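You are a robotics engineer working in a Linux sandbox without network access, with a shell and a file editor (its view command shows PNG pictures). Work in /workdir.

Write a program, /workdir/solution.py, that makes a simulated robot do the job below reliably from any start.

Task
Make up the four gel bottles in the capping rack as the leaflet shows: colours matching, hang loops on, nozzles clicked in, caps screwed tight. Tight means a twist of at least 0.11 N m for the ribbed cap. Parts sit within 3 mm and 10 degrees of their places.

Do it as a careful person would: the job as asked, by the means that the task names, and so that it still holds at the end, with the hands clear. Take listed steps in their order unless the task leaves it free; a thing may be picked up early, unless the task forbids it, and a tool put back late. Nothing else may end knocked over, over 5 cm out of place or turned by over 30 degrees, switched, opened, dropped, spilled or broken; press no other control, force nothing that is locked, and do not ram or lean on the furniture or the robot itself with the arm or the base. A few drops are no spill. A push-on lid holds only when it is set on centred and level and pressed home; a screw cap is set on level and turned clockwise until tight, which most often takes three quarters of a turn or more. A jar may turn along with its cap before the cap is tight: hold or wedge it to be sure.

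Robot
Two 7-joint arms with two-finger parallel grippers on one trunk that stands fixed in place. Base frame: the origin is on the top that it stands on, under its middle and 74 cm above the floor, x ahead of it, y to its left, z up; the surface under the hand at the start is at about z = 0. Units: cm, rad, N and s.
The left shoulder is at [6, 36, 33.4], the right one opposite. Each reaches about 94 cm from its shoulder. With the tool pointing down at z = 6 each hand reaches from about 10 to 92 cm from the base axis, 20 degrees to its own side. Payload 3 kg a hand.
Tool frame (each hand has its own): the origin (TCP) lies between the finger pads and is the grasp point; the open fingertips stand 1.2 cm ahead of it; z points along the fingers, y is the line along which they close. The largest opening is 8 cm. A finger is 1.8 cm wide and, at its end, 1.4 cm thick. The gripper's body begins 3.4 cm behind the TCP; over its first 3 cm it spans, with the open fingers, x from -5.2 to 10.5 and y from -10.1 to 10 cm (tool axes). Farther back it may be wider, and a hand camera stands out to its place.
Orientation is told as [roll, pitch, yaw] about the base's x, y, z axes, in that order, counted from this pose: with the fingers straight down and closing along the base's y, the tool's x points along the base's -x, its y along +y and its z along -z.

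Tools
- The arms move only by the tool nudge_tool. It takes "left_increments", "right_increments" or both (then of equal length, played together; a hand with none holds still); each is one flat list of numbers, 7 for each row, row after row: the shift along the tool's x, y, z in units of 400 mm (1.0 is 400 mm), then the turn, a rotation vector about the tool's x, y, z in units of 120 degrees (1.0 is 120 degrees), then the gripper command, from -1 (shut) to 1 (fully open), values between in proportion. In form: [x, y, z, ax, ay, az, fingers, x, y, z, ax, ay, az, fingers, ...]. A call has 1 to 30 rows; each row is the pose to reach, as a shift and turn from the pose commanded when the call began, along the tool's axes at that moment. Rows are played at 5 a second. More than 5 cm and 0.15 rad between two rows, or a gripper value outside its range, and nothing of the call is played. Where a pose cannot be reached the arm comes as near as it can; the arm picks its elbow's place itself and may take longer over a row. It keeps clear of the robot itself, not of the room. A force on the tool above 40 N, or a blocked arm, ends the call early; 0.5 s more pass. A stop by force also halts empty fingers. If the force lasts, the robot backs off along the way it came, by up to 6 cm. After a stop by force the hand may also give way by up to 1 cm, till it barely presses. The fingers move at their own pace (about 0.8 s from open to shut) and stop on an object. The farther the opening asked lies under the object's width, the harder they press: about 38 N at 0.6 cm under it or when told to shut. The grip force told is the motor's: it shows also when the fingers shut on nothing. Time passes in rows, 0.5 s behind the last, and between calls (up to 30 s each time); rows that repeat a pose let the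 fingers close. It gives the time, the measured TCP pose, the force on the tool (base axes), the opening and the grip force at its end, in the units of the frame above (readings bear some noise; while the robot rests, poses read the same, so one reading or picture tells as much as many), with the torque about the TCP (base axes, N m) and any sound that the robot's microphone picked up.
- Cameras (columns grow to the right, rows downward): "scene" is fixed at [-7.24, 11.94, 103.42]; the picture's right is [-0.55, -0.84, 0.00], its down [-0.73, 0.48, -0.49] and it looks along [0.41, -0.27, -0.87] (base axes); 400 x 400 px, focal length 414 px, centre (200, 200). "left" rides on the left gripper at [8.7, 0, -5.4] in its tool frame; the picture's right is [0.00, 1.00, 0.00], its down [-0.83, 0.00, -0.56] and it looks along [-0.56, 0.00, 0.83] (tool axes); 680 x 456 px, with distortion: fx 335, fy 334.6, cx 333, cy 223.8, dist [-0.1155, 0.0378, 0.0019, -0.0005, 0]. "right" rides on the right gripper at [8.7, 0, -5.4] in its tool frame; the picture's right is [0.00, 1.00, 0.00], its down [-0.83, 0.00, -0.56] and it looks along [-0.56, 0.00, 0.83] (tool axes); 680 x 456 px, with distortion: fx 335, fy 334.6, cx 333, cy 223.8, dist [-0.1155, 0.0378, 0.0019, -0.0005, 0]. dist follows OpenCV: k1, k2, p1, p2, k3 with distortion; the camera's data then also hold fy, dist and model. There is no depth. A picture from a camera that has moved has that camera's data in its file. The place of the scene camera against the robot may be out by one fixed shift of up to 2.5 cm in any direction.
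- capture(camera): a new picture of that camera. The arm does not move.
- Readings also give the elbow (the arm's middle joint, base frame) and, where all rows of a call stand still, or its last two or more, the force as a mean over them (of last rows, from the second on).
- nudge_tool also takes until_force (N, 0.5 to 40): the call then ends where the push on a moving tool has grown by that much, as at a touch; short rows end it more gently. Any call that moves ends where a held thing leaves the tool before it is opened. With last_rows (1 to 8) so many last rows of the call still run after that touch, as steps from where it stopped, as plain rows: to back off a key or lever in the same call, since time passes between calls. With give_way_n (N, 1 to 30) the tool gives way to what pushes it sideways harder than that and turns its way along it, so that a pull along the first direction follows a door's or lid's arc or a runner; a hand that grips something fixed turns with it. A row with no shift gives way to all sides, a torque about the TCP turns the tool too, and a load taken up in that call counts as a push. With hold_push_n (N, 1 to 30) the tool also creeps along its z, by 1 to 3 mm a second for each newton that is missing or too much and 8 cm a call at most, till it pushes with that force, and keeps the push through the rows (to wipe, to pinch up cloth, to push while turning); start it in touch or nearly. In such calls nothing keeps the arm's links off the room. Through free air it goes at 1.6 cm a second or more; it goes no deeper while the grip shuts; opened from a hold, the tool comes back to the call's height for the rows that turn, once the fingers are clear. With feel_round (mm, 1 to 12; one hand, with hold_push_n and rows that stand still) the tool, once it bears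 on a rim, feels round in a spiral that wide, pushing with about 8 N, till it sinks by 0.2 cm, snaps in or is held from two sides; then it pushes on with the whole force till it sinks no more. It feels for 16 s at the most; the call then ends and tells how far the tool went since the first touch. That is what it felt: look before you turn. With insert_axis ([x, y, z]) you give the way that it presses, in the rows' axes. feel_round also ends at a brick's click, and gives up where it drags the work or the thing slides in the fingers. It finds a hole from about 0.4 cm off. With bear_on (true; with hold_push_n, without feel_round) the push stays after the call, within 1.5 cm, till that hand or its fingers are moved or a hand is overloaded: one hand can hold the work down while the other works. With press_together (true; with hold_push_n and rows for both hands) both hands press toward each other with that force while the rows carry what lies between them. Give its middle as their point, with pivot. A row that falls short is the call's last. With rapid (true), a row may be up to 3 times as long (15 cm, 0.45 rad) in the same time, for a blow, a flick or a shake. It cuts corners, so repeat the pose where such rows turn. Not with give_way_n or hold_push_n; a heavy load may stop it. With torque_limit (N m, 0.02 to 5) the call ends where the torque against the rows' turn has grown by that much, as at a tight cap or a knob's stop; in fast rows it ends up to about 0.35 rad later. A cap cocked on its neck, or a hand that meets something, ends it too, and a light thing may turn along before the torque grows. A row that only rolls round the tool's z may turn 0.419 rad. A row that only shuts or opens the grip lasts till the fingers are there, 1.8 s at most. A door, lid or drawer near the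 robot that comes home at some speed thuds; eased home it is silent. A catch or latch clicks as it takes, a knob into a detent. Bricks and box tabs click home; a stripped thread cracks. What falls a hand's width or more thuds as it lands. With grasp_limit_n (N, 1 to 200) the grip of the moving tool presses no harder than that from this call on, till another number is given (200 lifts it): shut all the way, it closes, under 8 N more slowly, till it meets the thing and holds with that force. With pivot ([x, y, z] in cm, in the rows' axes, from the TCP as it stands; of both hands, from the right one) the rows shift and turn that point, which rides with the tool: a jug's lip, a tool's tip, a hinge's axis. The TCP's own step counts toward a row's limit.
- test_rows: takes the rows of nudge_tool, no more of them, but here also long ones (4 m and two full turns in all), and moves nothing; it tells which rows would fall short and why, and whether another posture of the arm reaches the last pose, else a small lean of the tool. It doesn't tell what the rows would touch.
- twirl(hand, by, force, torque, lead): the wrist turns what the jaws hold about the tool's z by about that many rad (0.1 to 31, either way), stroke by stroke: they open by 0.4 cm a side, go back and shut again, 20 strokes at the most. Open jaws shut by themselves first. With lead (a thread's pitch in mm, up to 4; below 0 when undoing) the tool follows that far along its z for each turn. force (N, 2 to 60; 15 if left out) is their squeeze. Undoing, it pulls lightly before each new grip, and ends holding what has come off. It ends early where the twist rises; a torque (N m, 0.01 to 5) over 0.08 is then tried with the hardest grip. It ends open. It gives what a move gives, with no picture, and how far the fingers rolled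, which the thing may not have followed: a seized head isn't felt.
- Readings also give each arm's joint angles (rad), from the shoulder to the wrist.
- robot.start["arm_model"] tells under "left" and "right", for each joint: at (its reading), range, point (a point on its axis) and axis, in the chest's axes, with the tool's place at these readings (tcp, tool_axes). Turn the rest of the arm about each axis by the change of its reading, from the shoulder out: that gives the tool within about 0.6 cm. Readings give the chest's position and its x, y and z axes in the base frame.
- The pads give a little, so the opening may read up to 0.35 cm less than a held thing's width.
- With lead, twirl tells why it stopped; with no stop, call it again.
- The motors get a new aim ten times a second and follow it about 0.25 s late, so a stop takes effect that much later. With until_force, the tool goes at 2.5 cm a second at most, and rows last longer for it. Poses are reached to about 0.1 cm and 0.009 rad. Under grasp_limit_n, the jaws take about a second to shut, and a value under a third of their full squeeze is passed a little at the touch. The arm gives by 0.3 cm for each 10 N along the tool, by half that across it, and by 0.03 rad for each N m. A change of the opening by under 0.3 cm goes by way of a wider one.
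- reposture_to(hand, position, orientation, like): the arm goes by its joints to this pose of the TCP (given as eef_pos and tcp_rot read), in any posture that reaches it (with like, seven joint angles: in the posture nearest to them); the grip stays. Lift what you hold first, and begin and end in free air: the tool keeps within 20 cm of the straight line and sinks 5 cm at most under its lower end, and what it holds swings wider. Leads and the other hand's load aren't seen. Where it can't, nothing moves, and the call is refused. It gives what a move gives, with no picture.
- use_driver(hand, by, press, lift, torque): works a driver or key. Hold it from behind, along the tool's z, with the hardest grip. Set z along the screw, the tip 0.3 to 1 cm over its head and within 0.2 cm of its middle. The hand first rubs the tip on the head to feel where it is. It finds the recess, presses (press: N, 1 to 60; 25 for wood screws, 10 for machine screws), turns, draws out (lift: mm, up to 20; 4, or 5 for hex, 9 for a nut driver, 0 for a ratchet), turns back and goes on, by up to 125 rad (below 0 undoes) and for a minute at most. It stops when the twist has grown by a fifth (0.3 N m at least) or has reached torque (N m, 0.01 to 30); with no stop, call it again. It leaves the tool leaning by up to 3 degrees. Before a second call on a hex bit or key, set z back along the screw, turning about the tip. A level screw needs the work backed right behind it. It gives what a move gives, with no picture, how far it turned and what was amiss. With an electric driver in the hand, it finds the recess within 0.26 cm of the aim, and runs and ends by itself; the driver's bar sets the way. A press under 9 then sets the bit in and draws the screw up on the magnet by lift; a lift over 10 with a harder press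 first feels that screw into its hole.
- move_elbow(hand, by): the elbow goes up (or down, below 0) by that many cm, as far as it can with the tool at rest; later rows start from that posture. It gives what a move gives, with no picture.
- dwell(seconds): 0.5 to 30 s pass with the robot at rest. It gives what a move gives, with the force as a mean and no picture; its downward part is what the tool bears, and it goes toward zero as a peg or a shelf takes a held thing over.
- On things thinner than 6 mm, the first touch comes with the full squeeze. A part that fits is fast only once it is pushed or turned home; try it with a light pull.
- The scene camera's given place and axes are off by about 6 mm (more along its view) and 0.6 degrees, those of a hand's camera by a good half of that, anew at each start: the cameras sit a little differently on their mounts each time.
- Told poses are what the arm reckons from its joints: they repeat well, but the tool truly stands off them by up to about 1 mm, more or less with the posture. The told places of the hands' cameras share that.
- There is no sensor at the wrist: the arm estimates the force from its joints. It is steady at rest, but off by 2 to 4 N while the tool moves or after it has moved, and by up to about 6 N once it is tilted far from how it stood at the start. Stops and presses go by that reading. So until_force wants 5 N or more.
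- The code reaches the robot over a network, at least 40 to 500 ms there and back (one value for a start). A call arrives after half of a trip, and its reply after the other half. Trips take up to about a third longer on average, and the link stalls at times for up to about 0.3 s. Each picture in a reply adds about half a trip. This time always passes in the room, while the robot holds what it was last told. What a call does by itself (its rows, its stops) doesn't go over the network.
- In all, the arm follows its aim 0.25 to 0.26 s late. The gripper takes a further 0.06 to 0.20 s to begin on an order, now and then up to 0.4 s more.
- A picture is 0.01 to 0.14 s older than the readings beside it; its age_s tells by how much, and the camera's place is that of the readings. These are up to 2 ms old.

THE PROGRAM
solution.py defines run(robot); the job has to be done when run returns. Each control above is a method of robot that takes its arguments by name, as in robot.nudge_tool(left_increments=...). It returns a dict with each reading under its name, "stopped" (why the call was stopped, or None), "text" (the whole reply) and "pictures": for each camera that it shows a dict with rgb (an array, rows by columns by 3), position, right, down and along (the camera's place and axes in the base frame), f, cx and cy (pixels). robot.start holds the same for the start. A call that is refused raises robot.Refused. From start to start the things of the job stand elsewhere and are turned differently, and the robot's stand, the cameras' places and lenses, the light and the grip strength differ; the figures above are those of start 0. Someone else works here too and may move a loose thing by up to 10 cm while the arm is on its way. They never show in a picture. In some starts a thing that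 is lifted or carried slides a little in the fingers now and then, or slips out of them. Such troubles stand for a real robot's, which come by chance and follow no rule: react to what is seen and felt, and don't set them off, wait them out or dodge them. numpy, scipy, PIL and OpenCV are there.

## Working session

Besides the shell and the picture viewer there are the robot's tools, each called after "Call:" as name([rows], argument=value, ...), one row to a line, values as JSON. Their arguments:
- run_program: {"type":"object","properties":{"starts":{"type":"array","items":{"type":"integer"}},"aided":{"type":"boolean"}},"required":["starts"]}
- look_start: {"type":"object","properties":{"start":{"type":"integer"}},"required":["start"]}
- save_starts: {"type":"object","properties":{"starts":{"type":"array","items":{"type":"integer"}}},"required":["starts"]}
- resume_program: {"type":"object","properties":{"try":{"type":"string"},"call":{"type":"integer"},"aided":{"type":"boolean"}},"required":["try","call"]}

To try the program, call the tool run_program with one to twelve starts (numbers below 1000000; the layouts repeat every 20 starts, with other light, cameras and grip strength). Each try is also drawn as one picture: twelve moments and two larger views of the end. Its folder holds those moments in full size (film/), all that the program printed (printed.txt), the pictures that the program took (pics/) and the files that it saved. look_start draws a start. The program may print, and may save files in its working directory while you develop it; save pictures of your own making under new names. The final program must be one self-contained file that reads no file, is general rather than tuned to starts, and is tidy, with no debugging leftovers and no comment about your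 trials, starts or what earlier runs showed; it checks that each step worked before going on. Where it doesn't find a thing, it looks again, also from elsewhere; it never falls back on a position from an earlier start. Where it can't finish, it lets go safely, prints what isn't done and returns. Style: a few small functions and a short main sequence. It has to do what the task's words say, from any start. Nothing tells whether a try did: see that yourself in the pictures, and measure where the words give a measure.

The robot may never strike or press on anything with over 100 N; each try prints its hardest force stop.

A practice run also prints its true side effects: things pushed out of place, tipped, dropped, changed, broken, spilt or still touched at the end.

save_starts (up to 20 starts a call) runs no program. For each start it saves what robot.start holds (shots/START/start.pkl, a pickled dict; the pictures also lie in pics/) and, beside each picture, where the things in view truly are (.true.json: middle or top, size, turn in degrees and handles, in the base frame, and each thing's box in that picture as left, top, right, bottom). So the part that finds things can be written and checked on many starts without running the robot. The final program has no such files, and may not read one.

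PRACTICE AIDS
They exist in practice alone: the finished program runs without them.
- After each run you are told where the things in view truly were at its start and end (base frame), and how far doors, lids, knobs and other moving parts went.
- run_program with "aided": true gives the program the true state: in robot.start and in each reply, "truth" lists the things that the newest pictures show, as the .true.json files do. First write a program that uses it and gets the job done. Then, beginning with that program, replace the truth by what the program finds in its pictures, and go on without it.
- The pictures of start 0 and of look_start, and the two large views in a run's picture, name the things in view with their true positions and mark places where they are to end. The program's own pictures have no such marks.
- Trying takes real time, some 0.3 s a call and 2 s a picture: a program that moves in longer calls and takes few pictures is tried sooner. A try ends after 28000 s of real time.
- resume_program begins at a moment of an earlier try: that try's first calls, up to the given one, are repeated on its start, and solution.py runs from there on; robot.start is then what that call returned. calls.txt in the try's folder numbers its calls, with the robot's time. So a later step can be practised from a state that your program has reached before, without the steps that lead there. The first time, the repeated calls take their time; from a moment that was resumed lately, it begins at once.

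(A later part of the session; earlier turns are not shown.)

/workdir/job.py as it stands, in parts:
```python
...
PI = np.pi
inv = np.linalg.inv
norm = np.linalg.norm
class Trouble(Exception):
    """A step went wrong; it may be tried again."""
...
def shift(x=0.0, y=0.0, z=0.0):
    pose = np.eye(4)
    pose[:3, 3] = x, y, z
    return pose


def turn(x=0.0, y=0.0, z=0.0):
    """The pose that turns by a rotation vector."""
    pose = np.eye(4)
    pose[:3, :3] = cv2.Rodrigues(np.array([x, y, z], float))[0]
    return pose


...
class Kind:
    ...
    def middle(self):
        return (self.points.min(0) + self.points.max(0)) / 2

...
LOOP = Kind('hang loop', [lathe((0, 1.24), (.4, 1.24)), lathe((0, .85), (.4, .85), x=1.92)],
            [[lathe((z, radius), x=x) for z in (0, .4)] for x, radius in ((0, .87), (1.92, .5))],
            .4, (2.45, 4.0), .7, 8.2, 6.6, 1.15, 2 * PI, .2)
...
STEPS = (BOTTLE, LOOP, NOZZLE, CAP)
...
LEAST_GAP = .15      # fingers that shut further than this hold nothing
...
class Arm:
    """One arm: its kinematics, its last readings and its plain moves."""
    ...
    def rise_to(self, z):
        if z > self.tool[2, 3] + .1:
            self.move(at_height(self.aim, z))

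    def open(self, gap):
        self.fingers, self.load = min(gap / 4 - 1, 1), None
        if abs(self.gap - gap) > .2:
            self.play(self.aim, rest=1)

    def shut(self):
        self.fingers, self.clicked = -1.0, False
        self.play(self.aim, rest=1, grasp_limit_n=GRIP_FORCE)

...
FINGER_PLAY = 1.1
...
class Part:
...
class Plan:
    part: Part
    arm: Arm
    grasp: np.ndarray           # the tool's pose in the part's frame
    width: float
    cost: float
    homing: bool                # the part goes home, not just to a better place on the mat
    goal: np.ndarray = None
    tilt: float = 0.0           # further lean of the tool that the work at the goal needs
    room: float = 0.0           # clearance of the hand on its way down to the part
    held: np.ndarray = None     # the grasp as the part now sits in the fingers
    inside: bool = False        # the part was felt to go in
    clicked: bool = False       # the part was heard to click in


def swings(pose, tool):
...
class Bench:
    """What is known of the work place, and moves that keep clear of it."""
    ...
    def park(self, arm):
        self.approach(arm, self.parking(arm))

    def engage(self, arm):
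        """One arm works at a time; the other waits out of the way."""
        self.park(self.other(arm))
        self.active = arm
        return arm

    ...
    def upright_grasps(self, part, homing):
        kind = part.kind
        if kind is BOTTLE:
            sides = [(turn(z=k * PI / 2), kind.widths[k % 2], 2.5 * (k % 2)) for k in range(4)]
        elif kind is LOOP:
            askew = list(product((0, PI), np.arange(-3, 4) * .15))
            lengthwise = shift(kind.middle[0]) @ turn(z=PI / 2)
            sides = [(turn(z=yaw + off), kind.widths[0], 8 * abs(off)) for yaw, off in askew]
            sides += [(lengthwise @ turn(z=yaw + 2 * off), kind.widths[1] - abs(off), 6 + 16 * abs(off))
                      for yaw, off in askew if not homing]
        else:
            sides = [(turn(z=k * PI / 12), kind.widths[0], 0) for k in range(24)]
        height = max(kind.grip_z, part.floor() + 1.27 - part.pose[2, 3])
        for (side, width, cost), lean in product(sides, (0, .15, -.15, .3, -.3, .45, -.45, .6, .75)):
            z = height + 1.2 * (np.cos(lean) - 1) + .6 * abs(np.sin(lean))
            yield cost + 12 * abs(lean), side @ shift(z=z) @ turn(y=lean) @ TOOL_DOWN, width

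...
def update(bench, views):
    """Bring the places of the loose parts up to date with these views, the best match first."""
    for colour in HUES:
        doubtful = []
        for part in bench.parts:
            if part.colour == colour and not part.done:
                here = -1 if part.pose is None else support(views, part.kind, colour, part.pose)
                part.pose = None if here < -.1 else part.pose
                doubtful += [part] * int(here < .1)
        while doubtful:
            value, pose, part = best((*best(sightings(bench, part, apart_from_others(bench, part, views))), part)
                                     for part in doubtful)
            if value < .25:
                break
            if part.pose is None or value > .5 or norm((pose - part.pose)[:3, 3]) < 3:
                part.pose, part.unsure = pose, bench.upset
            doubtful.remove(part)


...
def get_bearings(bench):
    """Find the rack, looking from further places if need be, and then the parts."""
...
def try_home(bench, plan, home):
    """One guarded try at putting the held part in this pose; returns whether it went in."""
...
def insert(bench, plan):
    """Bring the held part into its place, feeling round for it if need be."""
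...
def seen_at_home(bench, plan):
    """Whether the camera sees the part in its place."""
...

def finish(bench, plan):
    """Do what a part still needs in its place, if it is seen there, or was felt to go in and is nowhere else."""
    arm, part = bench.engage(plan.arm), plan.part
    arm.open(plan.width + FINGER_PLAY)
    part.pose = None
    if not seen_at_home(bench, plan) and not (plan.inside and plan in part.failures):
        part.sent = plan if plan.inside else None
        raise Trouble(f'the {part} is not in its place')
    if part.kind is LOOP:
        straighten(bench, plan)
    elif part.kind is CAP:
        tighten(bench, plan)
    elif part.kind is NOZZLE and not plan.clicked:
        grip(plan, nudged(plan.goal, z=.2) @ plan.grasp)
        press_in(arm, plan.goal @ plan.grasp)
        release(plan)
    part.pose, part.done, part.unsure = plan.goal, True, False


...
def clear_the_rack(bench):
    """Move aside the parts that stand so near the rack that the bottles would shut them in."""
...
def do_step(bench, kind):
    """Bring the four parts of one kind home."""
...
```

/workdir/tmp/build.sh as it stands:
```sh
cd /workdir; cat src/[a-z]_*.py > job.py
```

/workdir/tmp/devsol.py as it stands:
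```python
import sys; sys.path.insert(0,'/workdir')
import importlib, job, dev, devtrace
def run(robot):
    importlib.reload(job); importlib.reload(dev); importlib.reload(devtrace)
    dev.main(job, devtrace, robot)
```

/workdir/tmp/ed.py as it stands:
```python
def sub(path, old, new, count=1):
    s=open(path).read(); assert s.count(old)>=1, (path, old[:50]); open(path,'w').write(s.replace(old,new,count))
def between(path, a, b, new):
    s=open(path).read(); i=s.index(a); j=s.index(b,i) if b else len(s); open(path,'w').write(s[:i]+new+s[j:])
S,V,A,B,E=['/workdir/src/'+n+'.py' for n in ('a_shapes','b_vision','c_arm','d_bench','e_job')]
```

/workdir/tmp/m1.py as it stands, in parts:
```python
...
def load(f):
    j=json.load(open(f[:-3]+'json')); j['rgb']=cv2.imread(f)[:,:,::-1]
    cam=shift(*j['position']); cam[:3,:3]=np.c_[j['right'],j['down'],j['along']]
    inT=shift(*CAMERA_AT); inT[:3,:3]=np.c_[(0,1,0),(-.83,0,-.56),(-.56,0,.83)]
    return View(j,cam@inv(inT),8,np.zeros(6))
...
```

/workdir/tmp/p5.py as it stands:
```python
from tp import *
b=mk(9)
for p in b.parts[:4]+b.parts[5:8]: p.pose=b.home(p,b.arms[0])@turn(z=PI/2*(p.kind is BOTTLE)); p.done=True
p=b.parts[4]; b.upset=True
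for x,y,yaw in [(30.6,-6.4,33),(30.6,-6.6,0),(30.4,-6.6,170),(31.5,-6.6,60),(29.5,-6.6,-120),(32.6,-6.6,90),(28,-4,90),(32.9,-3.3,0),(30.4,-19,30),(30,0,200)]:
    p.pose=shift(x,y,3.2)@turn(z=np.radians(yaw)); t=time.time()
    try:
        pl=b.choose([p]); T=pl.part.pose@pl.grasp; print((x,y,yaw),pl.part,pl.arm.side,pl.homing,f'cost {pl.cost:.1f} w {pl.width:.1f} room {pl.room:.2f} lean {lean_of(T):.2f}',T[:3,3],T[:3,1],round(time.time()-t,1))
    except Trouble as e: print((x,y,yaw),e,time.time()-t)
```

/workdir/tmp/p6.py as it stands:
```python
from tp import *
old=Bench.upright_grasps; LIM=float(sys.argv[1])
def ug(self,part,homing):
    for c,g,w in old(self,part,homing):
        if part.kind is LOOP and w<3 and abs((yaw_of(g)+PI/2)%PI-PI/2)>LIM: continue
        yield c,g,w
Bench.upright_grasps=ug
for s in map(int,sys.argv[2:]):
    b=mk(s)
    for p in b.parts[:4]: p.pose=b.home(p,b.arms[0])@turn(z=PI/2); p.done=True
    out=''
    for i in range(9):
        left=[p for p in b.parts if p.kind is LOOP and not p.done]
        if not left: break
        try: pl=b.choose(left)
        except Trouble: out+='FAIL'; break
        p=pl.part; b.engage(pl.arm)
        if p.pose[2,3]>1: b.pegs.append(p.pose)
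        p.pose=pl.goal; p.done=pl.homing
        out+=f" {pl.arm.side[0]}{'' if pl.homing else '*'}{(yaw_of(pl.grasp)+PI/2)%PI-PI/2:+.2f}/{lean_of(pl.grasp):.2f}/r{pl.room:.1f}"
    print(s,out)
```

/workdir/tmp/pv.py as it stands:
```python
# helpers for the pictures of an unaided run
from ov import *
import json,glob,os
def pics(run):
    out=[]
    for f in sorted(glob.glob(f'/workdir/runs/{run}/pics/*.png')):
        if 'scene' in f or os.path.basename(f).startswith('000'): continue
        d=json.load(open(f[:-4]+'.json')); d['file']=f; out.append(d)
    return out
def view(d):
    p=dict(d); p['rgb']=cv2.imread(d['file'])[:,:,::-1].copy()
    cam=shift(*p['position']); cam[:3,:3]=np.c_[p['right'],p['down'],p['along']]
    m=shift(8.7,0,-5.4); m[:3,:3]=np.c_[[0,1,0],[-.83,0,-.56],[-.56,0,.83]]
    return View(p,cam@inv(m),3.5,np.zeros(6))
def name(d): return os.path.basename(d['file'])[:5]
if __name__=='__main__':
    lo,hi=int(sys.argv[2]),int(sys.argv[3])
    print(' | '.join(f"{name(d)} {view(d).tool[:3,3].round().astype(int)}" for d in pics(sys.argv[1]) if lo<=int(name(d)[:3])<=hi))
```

```bash
cd /workdir; cat > solution.py <<'EOF'
import sys; sys.path.insert(0,'/workdir')
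import pickle, job
from job import *
def tl(r): 
    return [(t['centre'],t['yaw'],t['tilt']) for t in r['truth'] if 'centre' in t and ('loop' in t['name'] or 'lemon' in t['name']) and np.linalg.norm(np.array(t['centre'][:2])-(31,-3.3))<2.9]
def run(robot):
    st=pickle.load(open('/workdir/shots/9/start.pkl','rb'))
    for k in ('arm_model','chest position','chest axes'): robot.start.setdefault(k,st[k])
    arm=Arm(robot,'left'); arm.shut()
    T=lambda:tl(robot.capture(camera='left'))
    c,yaw,_=max(T(),key=lambda t:t[0][2]); pose=shift(*c)@turn(z=np.radians(yaw))@shift(-.765,0,-.2)
    plan=Plan(Part(LOOP,'yellow'),arm,inv(pose)@arm.tool,2.45,0,True,tilt=-.5); plan.held=plan.grasp
    job.regard=lambda b,p:None
    for dx,dy in ((0,0),(.14,0),(-.14,0),(0,.14),(0,-.14)):
        if try_home(None,plan,shift(30.35+dx,-3.3+dy,6.6)): break
    print('in',dx,dy,T())
    for gap in (3.55,4.3,5,6):
        arm.open(gap); print(arm.gap,arm.reply['left_force'],T())
    arm.rise_to(14); print(T())
EOF
```

```text
(no output)
```

Call:
resume_program(try="038_start109", call=214, aided=true)

```text
start 109: the program ran to its end; ended at 400 s after 19 calls; force stops 0; side effects: fill yellow loop is still touched; picture: runs/047_start109/film.png
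truly, at the start (base frame, cm): open mint bottle middle [20.6, 21.4, 4.0], turned 104.0 degrees; hang loop middle [30.7, -34.1, 1.6], turned 0.0 degrees; open lemon bottle middle [27.1, 17.2, 4.0], turned -83.0 degrees; hang loop middle [37.2, -34.1, 1.6], turned 0.0 degrees; open rose bottle middle [21.6, -0.3, 4.0], turned -10.0 degrees; hang loop middle [36.2, -27.1, 1.6], turned 0.0 degrees; open lavender bottle middle [44.8, 23.9, 4.0], turned -142.0 degrees; hang loop middle [29.7, -27.1, 1.6], turned 0.0 degrees; dropper nozzle middle [31.7, 18.4, 1.6], turned 18.0 degrees; ribbed cap middle [45.0, -38.9, 2.1], turned 73.0 degrees; dropper nozzle middle [50.5, 14.0, 1.6], turned -164.0 degrees; ribbed cap middle [24.2, -35.9, 2.1], turned 137.0 degrees; dropper nozzle middle [19.3, 14.0, 1.6], turned 135.0 degrees; ribbed cap middle [49.3, -21.2, 2.1], turned 41.0 degrees; dropper nozzle middle [47.2, 7.7, 1.6], turned 141.0 degrees; ribbed cap middle [37.7, -39.0, 2.1], turned 116.0 degrees
truly, at the end (base frame, cm): open mint bottle middle [30.4, 3.4, 4.8], turned 89.0 degrees; hang loop middle [31.1, 3.4, 6.8], turned 4.0 degrees; open lemon bottle middle [30.4, -3.3, 4.8], turned -90.0 degrees; hang loop middle [32.5, -2.3, 13.5], turned -1.0 degrees; open rose bottle middle [30.5, -9.9, 4.8], turned 89.0 degrees; hang loop middle [31.2, -9.9, 6.8], turned 3.0 degrees; open lavender bottle middle [30.4, -16.5, 4.8], turned 90.0 degrees; hang loop middle [31.2, -16.4, 6.8], turned 4.0 degrees; ribbed cap middle [45.0, -38.9, 2.1], turned 73.0 degrees; dropper nozzle middle [50.5, 14.0, 1.6], turned -164.0 degrees; ribbed cap middle [24.2, -35.9, 2.1], turned 137.0 degrees; dropper nozzle middle [19.3, 14.0, 1.6], turned 135.0 degrees; ribbed cap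 middle [49.3, -21.2, 2.1], turned 41.0 degrees; dropper nozzle middle [47.2, 7.7, 1.6], turned 141.0 degrees; ribbed cap middle [37.7, -39.0, 2.1], turned 116.0 degrees; capping rack middle [30.4, -6.6, 1.9], turned -90.0 degrees
in 0 0 [([30.4, -3.3, 4.8], -90.0, 0), ([31.1, -3.3, 7.4], -1.0, 2)]
3.58 [-2.0, 3.8, -0.1] [([30.6, -3.2, 4.9], -89.0, 5), ([31.5, -3.1, 7.4], -1.0, 2)]
4.26 [-3.4, 3.0, 0.3] [([30.7, -3.1, 5.0], -90.0, 8), ([31.7, -2.9, 7.4], -1.0, 2)]
4.83 [-9.5, -2.0, 1.9] [([30.7, -3.0, 5.0], -90.0, 8), ([31.8, -2.8, 7.4], -1.0, 3)]
5.92 [-10.3, -2.8, 1.2] [([30.7, -3.0, 5.1], -90.0, 9), ([31.8, -2.8, 7.4], -1.0, 3)]
[([30.4, -3.3, 4.8], -90.0, 0), ([32.5, -2.3, 13.5], -1.0, 3)]
```

```bash
cd /workdir/tmp; sed -i "s/out+=f\" {pl.arm.side\[0\]}/out+=f\" {p.colour[:2]}:{pl.arm.side[0]}/" p6.py; (python3 p6.py .2 0 1 2 3 4 5 6 7 8 9 > o1.txt &  python3 p6.py .2 10 11 12 13 14 15 16 17 18 19 > o2.txt; wait); cat o1.txt o2.txt
```

```text
0  pi:l+0.00/0.00/r1.2 gr:l+0.00/0.00/r1.3 ye:l+0.00/0.00/r2.1 pu:l+0.15/0.30/r0.3
1  pi:l+0.00/0.00/r1.2 ye:l+0.00/0.00/r2.1 gr:l+0.00/0.15/r2.0 pu:l+0.15/0.45/r0.9
2  pi:l+0.00/0.00/r1.2 ye:l+0.00/0.00/r2.1 gr:l+0.00/0.30/r2.1 pu:l+0.15/0.30/r0.3
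3  pi:l+0.00/0.00/r1.2 gr:l+0.00/0.15/r1.7 ye:l+0.00/0.15/r2.2 pu:l+0.15/0.45/r0.9
4  pi:l+0.00/0.00/r1.2 ye:l+0.00/0.00/r2.1 gr:l+0.15/0.00/r0.3 pu:l+0.15/0.30/r0.3
5  pi:l+0.00/0.00/r1.2 gr:l+0.00/0.00/r1.8 ye:l+0.00/0.00/r2.1 pu:l+0.15/0.45/r0.9
6  pi:l+0.00/0.00/r1.2 gr:l+0.00/0.15/r2.0 ye:l+0.00/0.15/r1.2 pu:l+0.15/0.45/r0.7
7  pi:l+0.00/0.00/r1.2 gr:l+0.00/0.15/r1.7 ye:l+0.00/0.15/r2.2 pu:l+0.15/0.45/r0.9
8  pi:l+0.00/0.00/r1.2 gr:l+0.00/0.00/r1.8 ye:l+0.00/0.00/r2.1 pu:l+0.15/0.45/r0.7
9  pi:l+0.00/0.00/r1.2 gr:l+0.00/0.00/r1.8 pu:l+0.15/0.45/r0.9 ye:l-0.15/0.45/r0.3
10  pi:l+0.00/0.00/r1.2 ye:l+0.00/0.00/r2.1 gr:l+0.00/0.15/r2.0 pu:l+0.15/0.45/r0.9
11  pi:l+0.00/0.00/r1.2 ye:l+0.00/0.00/r1.1 gr:l+0.00/0.30/r2.1 pu:l+0.15/0.30/r0.3
12  pi:l+0.00/0.00/r1.2 ye:l+0.00/0.00/r2.1 gr:l+0.00/0.30/r2.1 pu:l+0.15/0.30/r0.3
13  gr:l+0.00/0.00/r1.8 ye:l+0.00/0.00/r1.8 pu:l+0.15/0.30/r0.3 pi:l*-1.57/0.00/r1.2 pi:l-0.15/0.00/r2.0
14  pi:l+0.00/0.00/r1.2 gr:l+0.00/0.15/r1.7 ye:l+0.00/0.15/r1.4 pu:l+0.15/0.45/r0.9
15  ye:l+0.00/0.15/r2.0 pi:l+0.00/0.15/r1.7 gr:l+0.00/0.30/r2.1 pu:l+0.15/0.45/r0.9
16  pi:l+0.00/0.00/r1.2 gr:l+0.00/0.00/r1.8 ye:l+0.00/0.00/r2.1 pu:l+0.15/0.45/r0.9
17  pi:l+0.00/0.00/r1.2 gr:l+0.00/0.15/r2.0 ye:l+0.00/0.15/r2.2 pu:l+0.15/0.45/r0.7
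18  pi:l+0.00/0.00/r1.2 ye:l+0.00/0.15/r2.2 gr:l+0.00/0.30/r2.1 pu:l*+1.57/0.00/r0.6 pu:l+0.00/0.00/r2.0
19  ye:l+0.00/0.15/r1.9 pi:l+0.00/0.15/r1.7 gr:l+0.00/0.45/r1.7 pu:l+0.15/0.45/r0.9
```

```bash
cd /workdir; for f in $(grep -l "passed its limit" runs/0[23]*/log.txt); do grep -h -m1 -B3 "STOP.*passed its limit" $f | grep "#" | tail -2 | cut -c1-150 | sed "s/^/${f:5:11}/"; done | tail -30; sed -n '/^23[0-9] \|^24[0-9] /p' runs/038_start105/calls.txt | head -0; cd tmp; python3 pv.py 038_start105 230 330;  python3 pv.py 038_start107 230 400
```

```text
024_start11  #225 t418.0 repost r [43.47, 1.03, 13.96] rot[-0.003, 0.139, -0.785] F[0.1, 0.1, -0.8] gap 1.34   
024_start11  #226 t419.7 nudge_ r [43.81, 1.2, 8.7] rot[0.003, 0.143, -0.784] F[0.3, -0.2, 5.0] gap 1.36  STOP stopped in row 4 (right hand): the force on the to
026_start16  #120 t220.3 nudge_ l [48.12, 2.52, 5.28] rot[0.021, 1.009, -1.866] F[-4.6, 9.7, 24.9] gap 2.33   
026_start16  #121 t221.5 nudge_ l [48.17, 2.49, 5.34] rot[0.016, 0.993, -1.873] F[-0.1, 3.0, 5.6] gap 2.33  STOP stopped in row 1 (left hand): the force on the t
031_start14  #104 t202.7 repost l [31.99, 35.07, 53.02] rot[0.002, -0.005, -1.569] F[0.4, -1.1, -0.3] gap 3.84   
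031_start14  #105 t205.9 repost r [33.51, 8.79, 11.23] rot[0.011, -0.014, 1.901] F[-0.4, -0.9, 5.7] gap 3.82  STOP stopped (right hand): the force on the tool pa
032_start47  #243 t393.8 nudge_ r [28.5, 31.64, 2.63] rot[-0.002, 0.148, 0.002] F[-1.6, 2.9, 0.1] gap 2.61 {'until_force': 8}  
032_start47  #244 t395.4 nudge_ r [28.54, 31.63, 2.76] rot[-0.002, 0.148, 0.002] F[-2.7, -0.9, 3.9] gap 1.32 {'grasp_limit_n': 32} STOP stopped in row 2 (right h
033_start45  #378 capture right
033_start45  #379 t691.0 nudge_ r [35.02, -6.12, 4.2] rot[-0.002, -0.298, -3.138] F[-0.6, 0.7, 0.3] gap 2.61 {'until_force': 8} STOP stopped in row 3 (right hand
036_start82  #400 t755.4 nudge_ l [41.26, 6.45, 2.6] rot[0.002, 0.152, 0.0] F[0.5, -1.4, 0.8] gap 2.6 {'until_force': 8}  
036_start82  #401 t756.9 nudge_ l [41.28, 6.45, 2.7] rot[0.002, 0.152, 0.0] F[-0.3, -0.4, 4.8] gap 1.32 {'grasp_limit_n': 32} STOP stopped in row 2 (left hand): 
036_start95  #252 t538.0 nudge_ r [31.43, -5.59, 2.11] rot[0.0, 0.751, -0.159] F[-1.3, 1.5, 8.2] gap 3.5 {'until_force': 8}  
036_start95  #253 t539.6 nudge_ r [31.73, -5.46, 2.48] rot[0.003, 0.746, -0.159] F[1.1, 4.5, 5.0] gap 0.0 {'grasp_limit_n': 32} STOP stopped in row 1 (right hand
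231_r [ 30 -10  11] | 238_r [ 30 -10  14] | 240_r [28  7 12] | 244_r [22  7  5] | 249_r [30  3 14] | 251_r [30  3 11] | 258_r [30  3 14] | 260_r [ 55 -26  12] | 263_r [ 49 -26   5] | 269_r [30 -3 14] | 271_r [30 -3 11] | 277_r [30 -3 14] | 279_r [38 30 12] | 283_r [32 30  5] | 290_r [32 30  8] | 292_r [32 30  8] | 294_r [32 30  8] | 296_r [32 30  8] | 299_r [35 30 12] | 302_r [32 30  5] | 307_r [ 30 -17  14] | 309_r [ 30 -17  11] | 316_r [ 30 -17  14] | 319_l [37 -3 13] | 321_l [ 37 -11  13] | 323_l [ 52 -15  13] | 326_l [ 47 -15   6]
233_l [45  9  5] | 238_l [30  0 14] | 240_l [30  0 11] | 247_l [30  0 14] | 251_r [27 16 12] | 255_r [21 16  5] | 260_r [30 -6 14] | 262_r [30 -7 11] | 268_r [30 -7 14] | 271_r [35 32 12] | 274_r [29 32  5] | 281_r [30 32  7] | 283_r [28 30  7] | 286_r [30 32  7] | 288_r [28 32 22] | 290_r [35  8 12] | 293_r [37  8  5] | 298_r [30 13 14] | 301_r [30 13 11] | 307_r [30 13 14] | 309_r [34 35 12] | 312_r [28 32  5] | 318_r [30  7 14] | 320_r [30  7 11] | 326_r [30  7 14] | 331_l [37 14 13] | 333_l [56  4 13] | 336_l [51  4  6] | 341_l [30 13 14] | 343_l [30 13 13] | 349_l [30 13 13] | 354_l [30 13 13] | 359_l [30 13 13] | 364_l [30 13 13] | 370_l [30 13 14] | 376_l [30 13 10] | 380_l [36  7 13] | 382_l [55 -6 13] | 385_l [50 -6  6] | 390_l [30  7 15] | 392_l [30  7 13] | 398_l [30  7 13]sed: -e expression #1, char 16: unknown option to 's'
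sed: -e expression #1, char 16: unknown option to 's'
sed: -e expression #1, char 16: unknown option to 's'
sed: -e expression #1, char 16: unknown option to 's'
```

```bash
cd /workdir/tmp; cat > ed11.py <<'EOF'
from ed import *
between(B,"        elif kind is LOOP:\n            askew","        else:\n            sides = [(turn(z=k * PI / 12)",'''        elif kind is LOOP:      # pads set askew keep back from the eye, which could catch on them
            askew = list(product((0, PI), np.arange(-2, 3) * .15))
            sides = [(turn(z=off) @ shift(-.08 - .8 * abs(off)) @ turn(z=yaw), kind.widths[0], 8 * abs(off))
                     for yaw, off in askew]
            sides += [(shift(kind.middle[0]) @ turn(z=yaw + PI / 2 + 2 * off), kind.widths[1] - abs(off),
                       6 + 16 * abs(off)) for yaw, off in askew if not homing]
''')
sub(B,"    clicked: bool = False       # the part was heard to click in\n","    clicked: bool = False       # the part was heard to click in\n    seen: bool = False          # the part was seen in its place\n")
between(E,"def finish(","    if part.kind is LOOP:\n        straighten",'''def fingers_empty(plan):
    """Shut the fingers once, to feel whether the part clings to them."""
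    plan.arm.shut()
    empty = plan.arm.gap < LEAST_GAP
    plan.arm.open(plan.width + FINGER_PLAY)
    return empty


def finish(bench, plan):
    """Do what a part still needs in its place, if it is seen there, or was felt to go in and is nowhere else."""
    arm, part = bench.engage(plan.arm), plan.part
    arm.open(plan.width + FINGER_PLAY)
    part.pose, plan.seen = None, seen_at_home(bench, plan)
    if not plan.seen:
        plan.inside = plan.inside and fingers_empty(plan)
        if not (plan.inside and plan in part.failures):
            part.sent = plan if plan.inside else None
            raise Trouble(f'the {part} is not in its place')
''')
sub(E,"    part.pose, plan.seen = None, seen_at_home(bench, plan)\n","    part.pose = None\n    plan.seen = seen_at_home(bench, plan)\n")
between(E,"def run(robot):",None,'''def report(parts):
    print('Not done:', ', '.join(str(part) for part in parts if not part.done) or 'nothing')
    if unseen := [str(part) for part in parts if part.done and not part.sent.seen]:
        print('Felt to go in, but not seen in place:', ', '.join(unseen))


def run(robot):
    bench = Bench(robot)
    try:
        get_bearings(bench)
        clear_the_rack(bench)
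        for kind in STEPS:
            do_step(bench, kind)
    except Trouble as trouble:
        print('Giving up:', trouble)
    for arm in bench.arms:
        with suppress(Trouble):
            bench.park(arm)
    report(bench.parts)
''')
EOF
python3 ed11.py; cd ..; sh tmp/build.sh; awk 'length>120{print FILENAME":"FNR": "length}' src/*.py; cd tmp; (python3 p6.py .9 0 1 2 3 4 5 6 7 8 9 > o1.txt &  python3 p6.py .9 10 11 12 13 14 15 16 17 18 19 > o2.txt; wait); cat o1.txt o2.txt | cut -c1-130; python3 p5.py | cut -c1-110
```

```text
0  pi:l+0.00/0.00/r1.1 gr:l+0.00/0.00/r1.2 ye:l+0.00/0.00/r2.1 pu:l+0.30/0.00/r0.9
1  pi:l+0.00/0.00/r1.1 ye:l+0.00/0.00/r2.1 gr:l+0.00/0.15/r2.0 pu:l+0.30/0.00/r0.9
2  pi:l+0.00/0.00/r1.1 ye:l+0.00/0.00/r2.1 pu:l+0.30/0.00/r0.9 gr:l+0.00/0.30/r2.3
3  pi:l+0.00/0.00/r1.1 gr:l+0.00/0.15/r1.7 ye:l+0.00/0.15/r2.2 pu:l+0.30/0.00/r0.9
4  pi:l+0.00/0.00/r1.1 ye:l+0.00/0.00/r2.1 pu:l+0.30/0.00/r0.9 gr:l+0.30/0.00/r0.6
5  pi:l+0.00/0.00/r1.1 gr:l+0.00/0.00/r1.8 ye:l+0.00/0.00/r2.1 pu:l+0.30/0.00/r0.9
6  pi:l+0.00/0.00/r1.1 gr:l+0.00/0.15/r2.0 ye:l+0.00/0.15/r1.2 pu:l+0.30/0.00/r0.9
7  pi:l+0.00/0.00/r1.1 gr:l+0.00/0.15/r1.7 ye:l+0.00/0.15/r2.2 pu:l+0.30/0.00/r0.9
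8  pi:l+0.00/0.00/r1.1 gr:l+0.00/0.00/r1.8 ye:l+0.00/0.00/r2.1 pu:l+0.30/0.00/r0.9
9  pi:l+0.00/0.00/r1.1 gr:l+0.00/0.00/r1.8 pu:l+0.30/0.00/r0.9 ye:l-0.30/0.00/r0.7
10  pi:l+0.00/0.00/r1.1 ye:l+0.00/0.00/r2.1 gr:l+0.00/0.15/r2.0 pu:l+0.30/0.00/r0.9
11  pi:l+0.00/0.00/r1.1 ye:l+0.00/0.00/r1.1 pu:l+0.30/0.00/r0.9 gr:l+0.00/0.30/r2.3
12  pi:l+0.00/0.00/r1.1 ye:l+0.00/0.00/r2.1 pu:l+0.30/0.00/r0.9 gr:l+0.00/0.30/r2.3
13  gr:l+0.00/0.00/r1.8 ye:l+0.00/0.00/r1.8 pu:l+0.30/0.00/r0.9 pi:l*-1.57/0.00/r1.2 pi:l-0.15/0.00/r1.8
14  pi:l+0.00/0.00/r1.1 gr:l+0.00/0.15/r1.7 ye:l+0.00/0.15/r1.4 pu:l+0.30/0.00/r0.9
15  ye:l+0.00/0.15/r2.0 pi:l+0.00/0.15/r1.6 pu:l+0.30/0.00/r0.9 gr:l+0.00/0.30/r2.3
16  pi:l+0.00/0.00/r1.1 gr:l+0.00/0.00/r1.8 ye:l+0.00/0.00/r2.1 pu:l+0.30/0.00/r0.9
17  pi:l+0.00/0.00/r1.1 gr:l+0.00/0.15/r2.0 ye:l+0.00/0.15/r2.2 pu:l+0.30/0.00/r0.9
18  pi:l+0.00/0.00/r1.1 ye:l+0.00/0.15/r2.2 gr:l+0.00/0.30/r2.0 pu:l+0.30/0.00/r0.5
19  ye:l+0.00/0.15/r2.0 pi:l+0.00/0.15/r1.6 pu:l+0.30/0.00/r0.9 gr:l+0.00/0.45/r1.7
(30.6, -6.4, 33) green hang loop left False cost 17.7 w 3.7 room -0.02 lean 0.15 [31.24158298 -5.98335114  4.5
(30.6, -6.6, 0) green hang loop left False cost 11.6 w 4.0 room -0.13 lean 0.00 [31.365 -6.6    4.47 ] [ 1.000
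(30.4, -6.6, 170) green hang loop left False cost 11.6 w 4.0 room -0.13 lean 0.00 [29.64662207 -6.46715914  4.
(31.5, -6.6, 60) green hang loop left False cost 8.1 w 2.5 room -0.15 lean 0.00 [31.42904312 -6.91203385  4.47
(29.5, -6.6, -120) green hang loop left False cost 8.4 w 2.5 room -0.19 lean 0.00 [29.57095688 -6.28796615  4.
(32.6, -6.6, 90) green hang loop left False cost 5.6 w 2.5 room -0.13 lean 0.00 [32.6  -6.68  4.47] [ 1.000000
(28, -4, 90) green hang loop left False cost 12.4 w 4.0 room 0.44 lean 0.30 [28.         -3.235       4.593715
(32.9, -3.3, 0) green hang loop left False cost 7.2 w 2.5 room 0.28 lean 0.30 [32.82       -3.3         4.5937
(30.4, -19, 30) green hang loop left False cost 17.8 w 3.7 room 0.31 lean 0.30 [ 31.06250943 -18.6175       4.
(30, 0, 200) green hang loop left False cost 18.0 w 4.0 room -0.24 lean 0.15 [29.14432709  0.11423164  4.54618
```

```bash
cd /workdir; cp tmp/devsol.py solution.py; rm -rf src_v6; cp -r src src_v6
```

```text
(no output)
```

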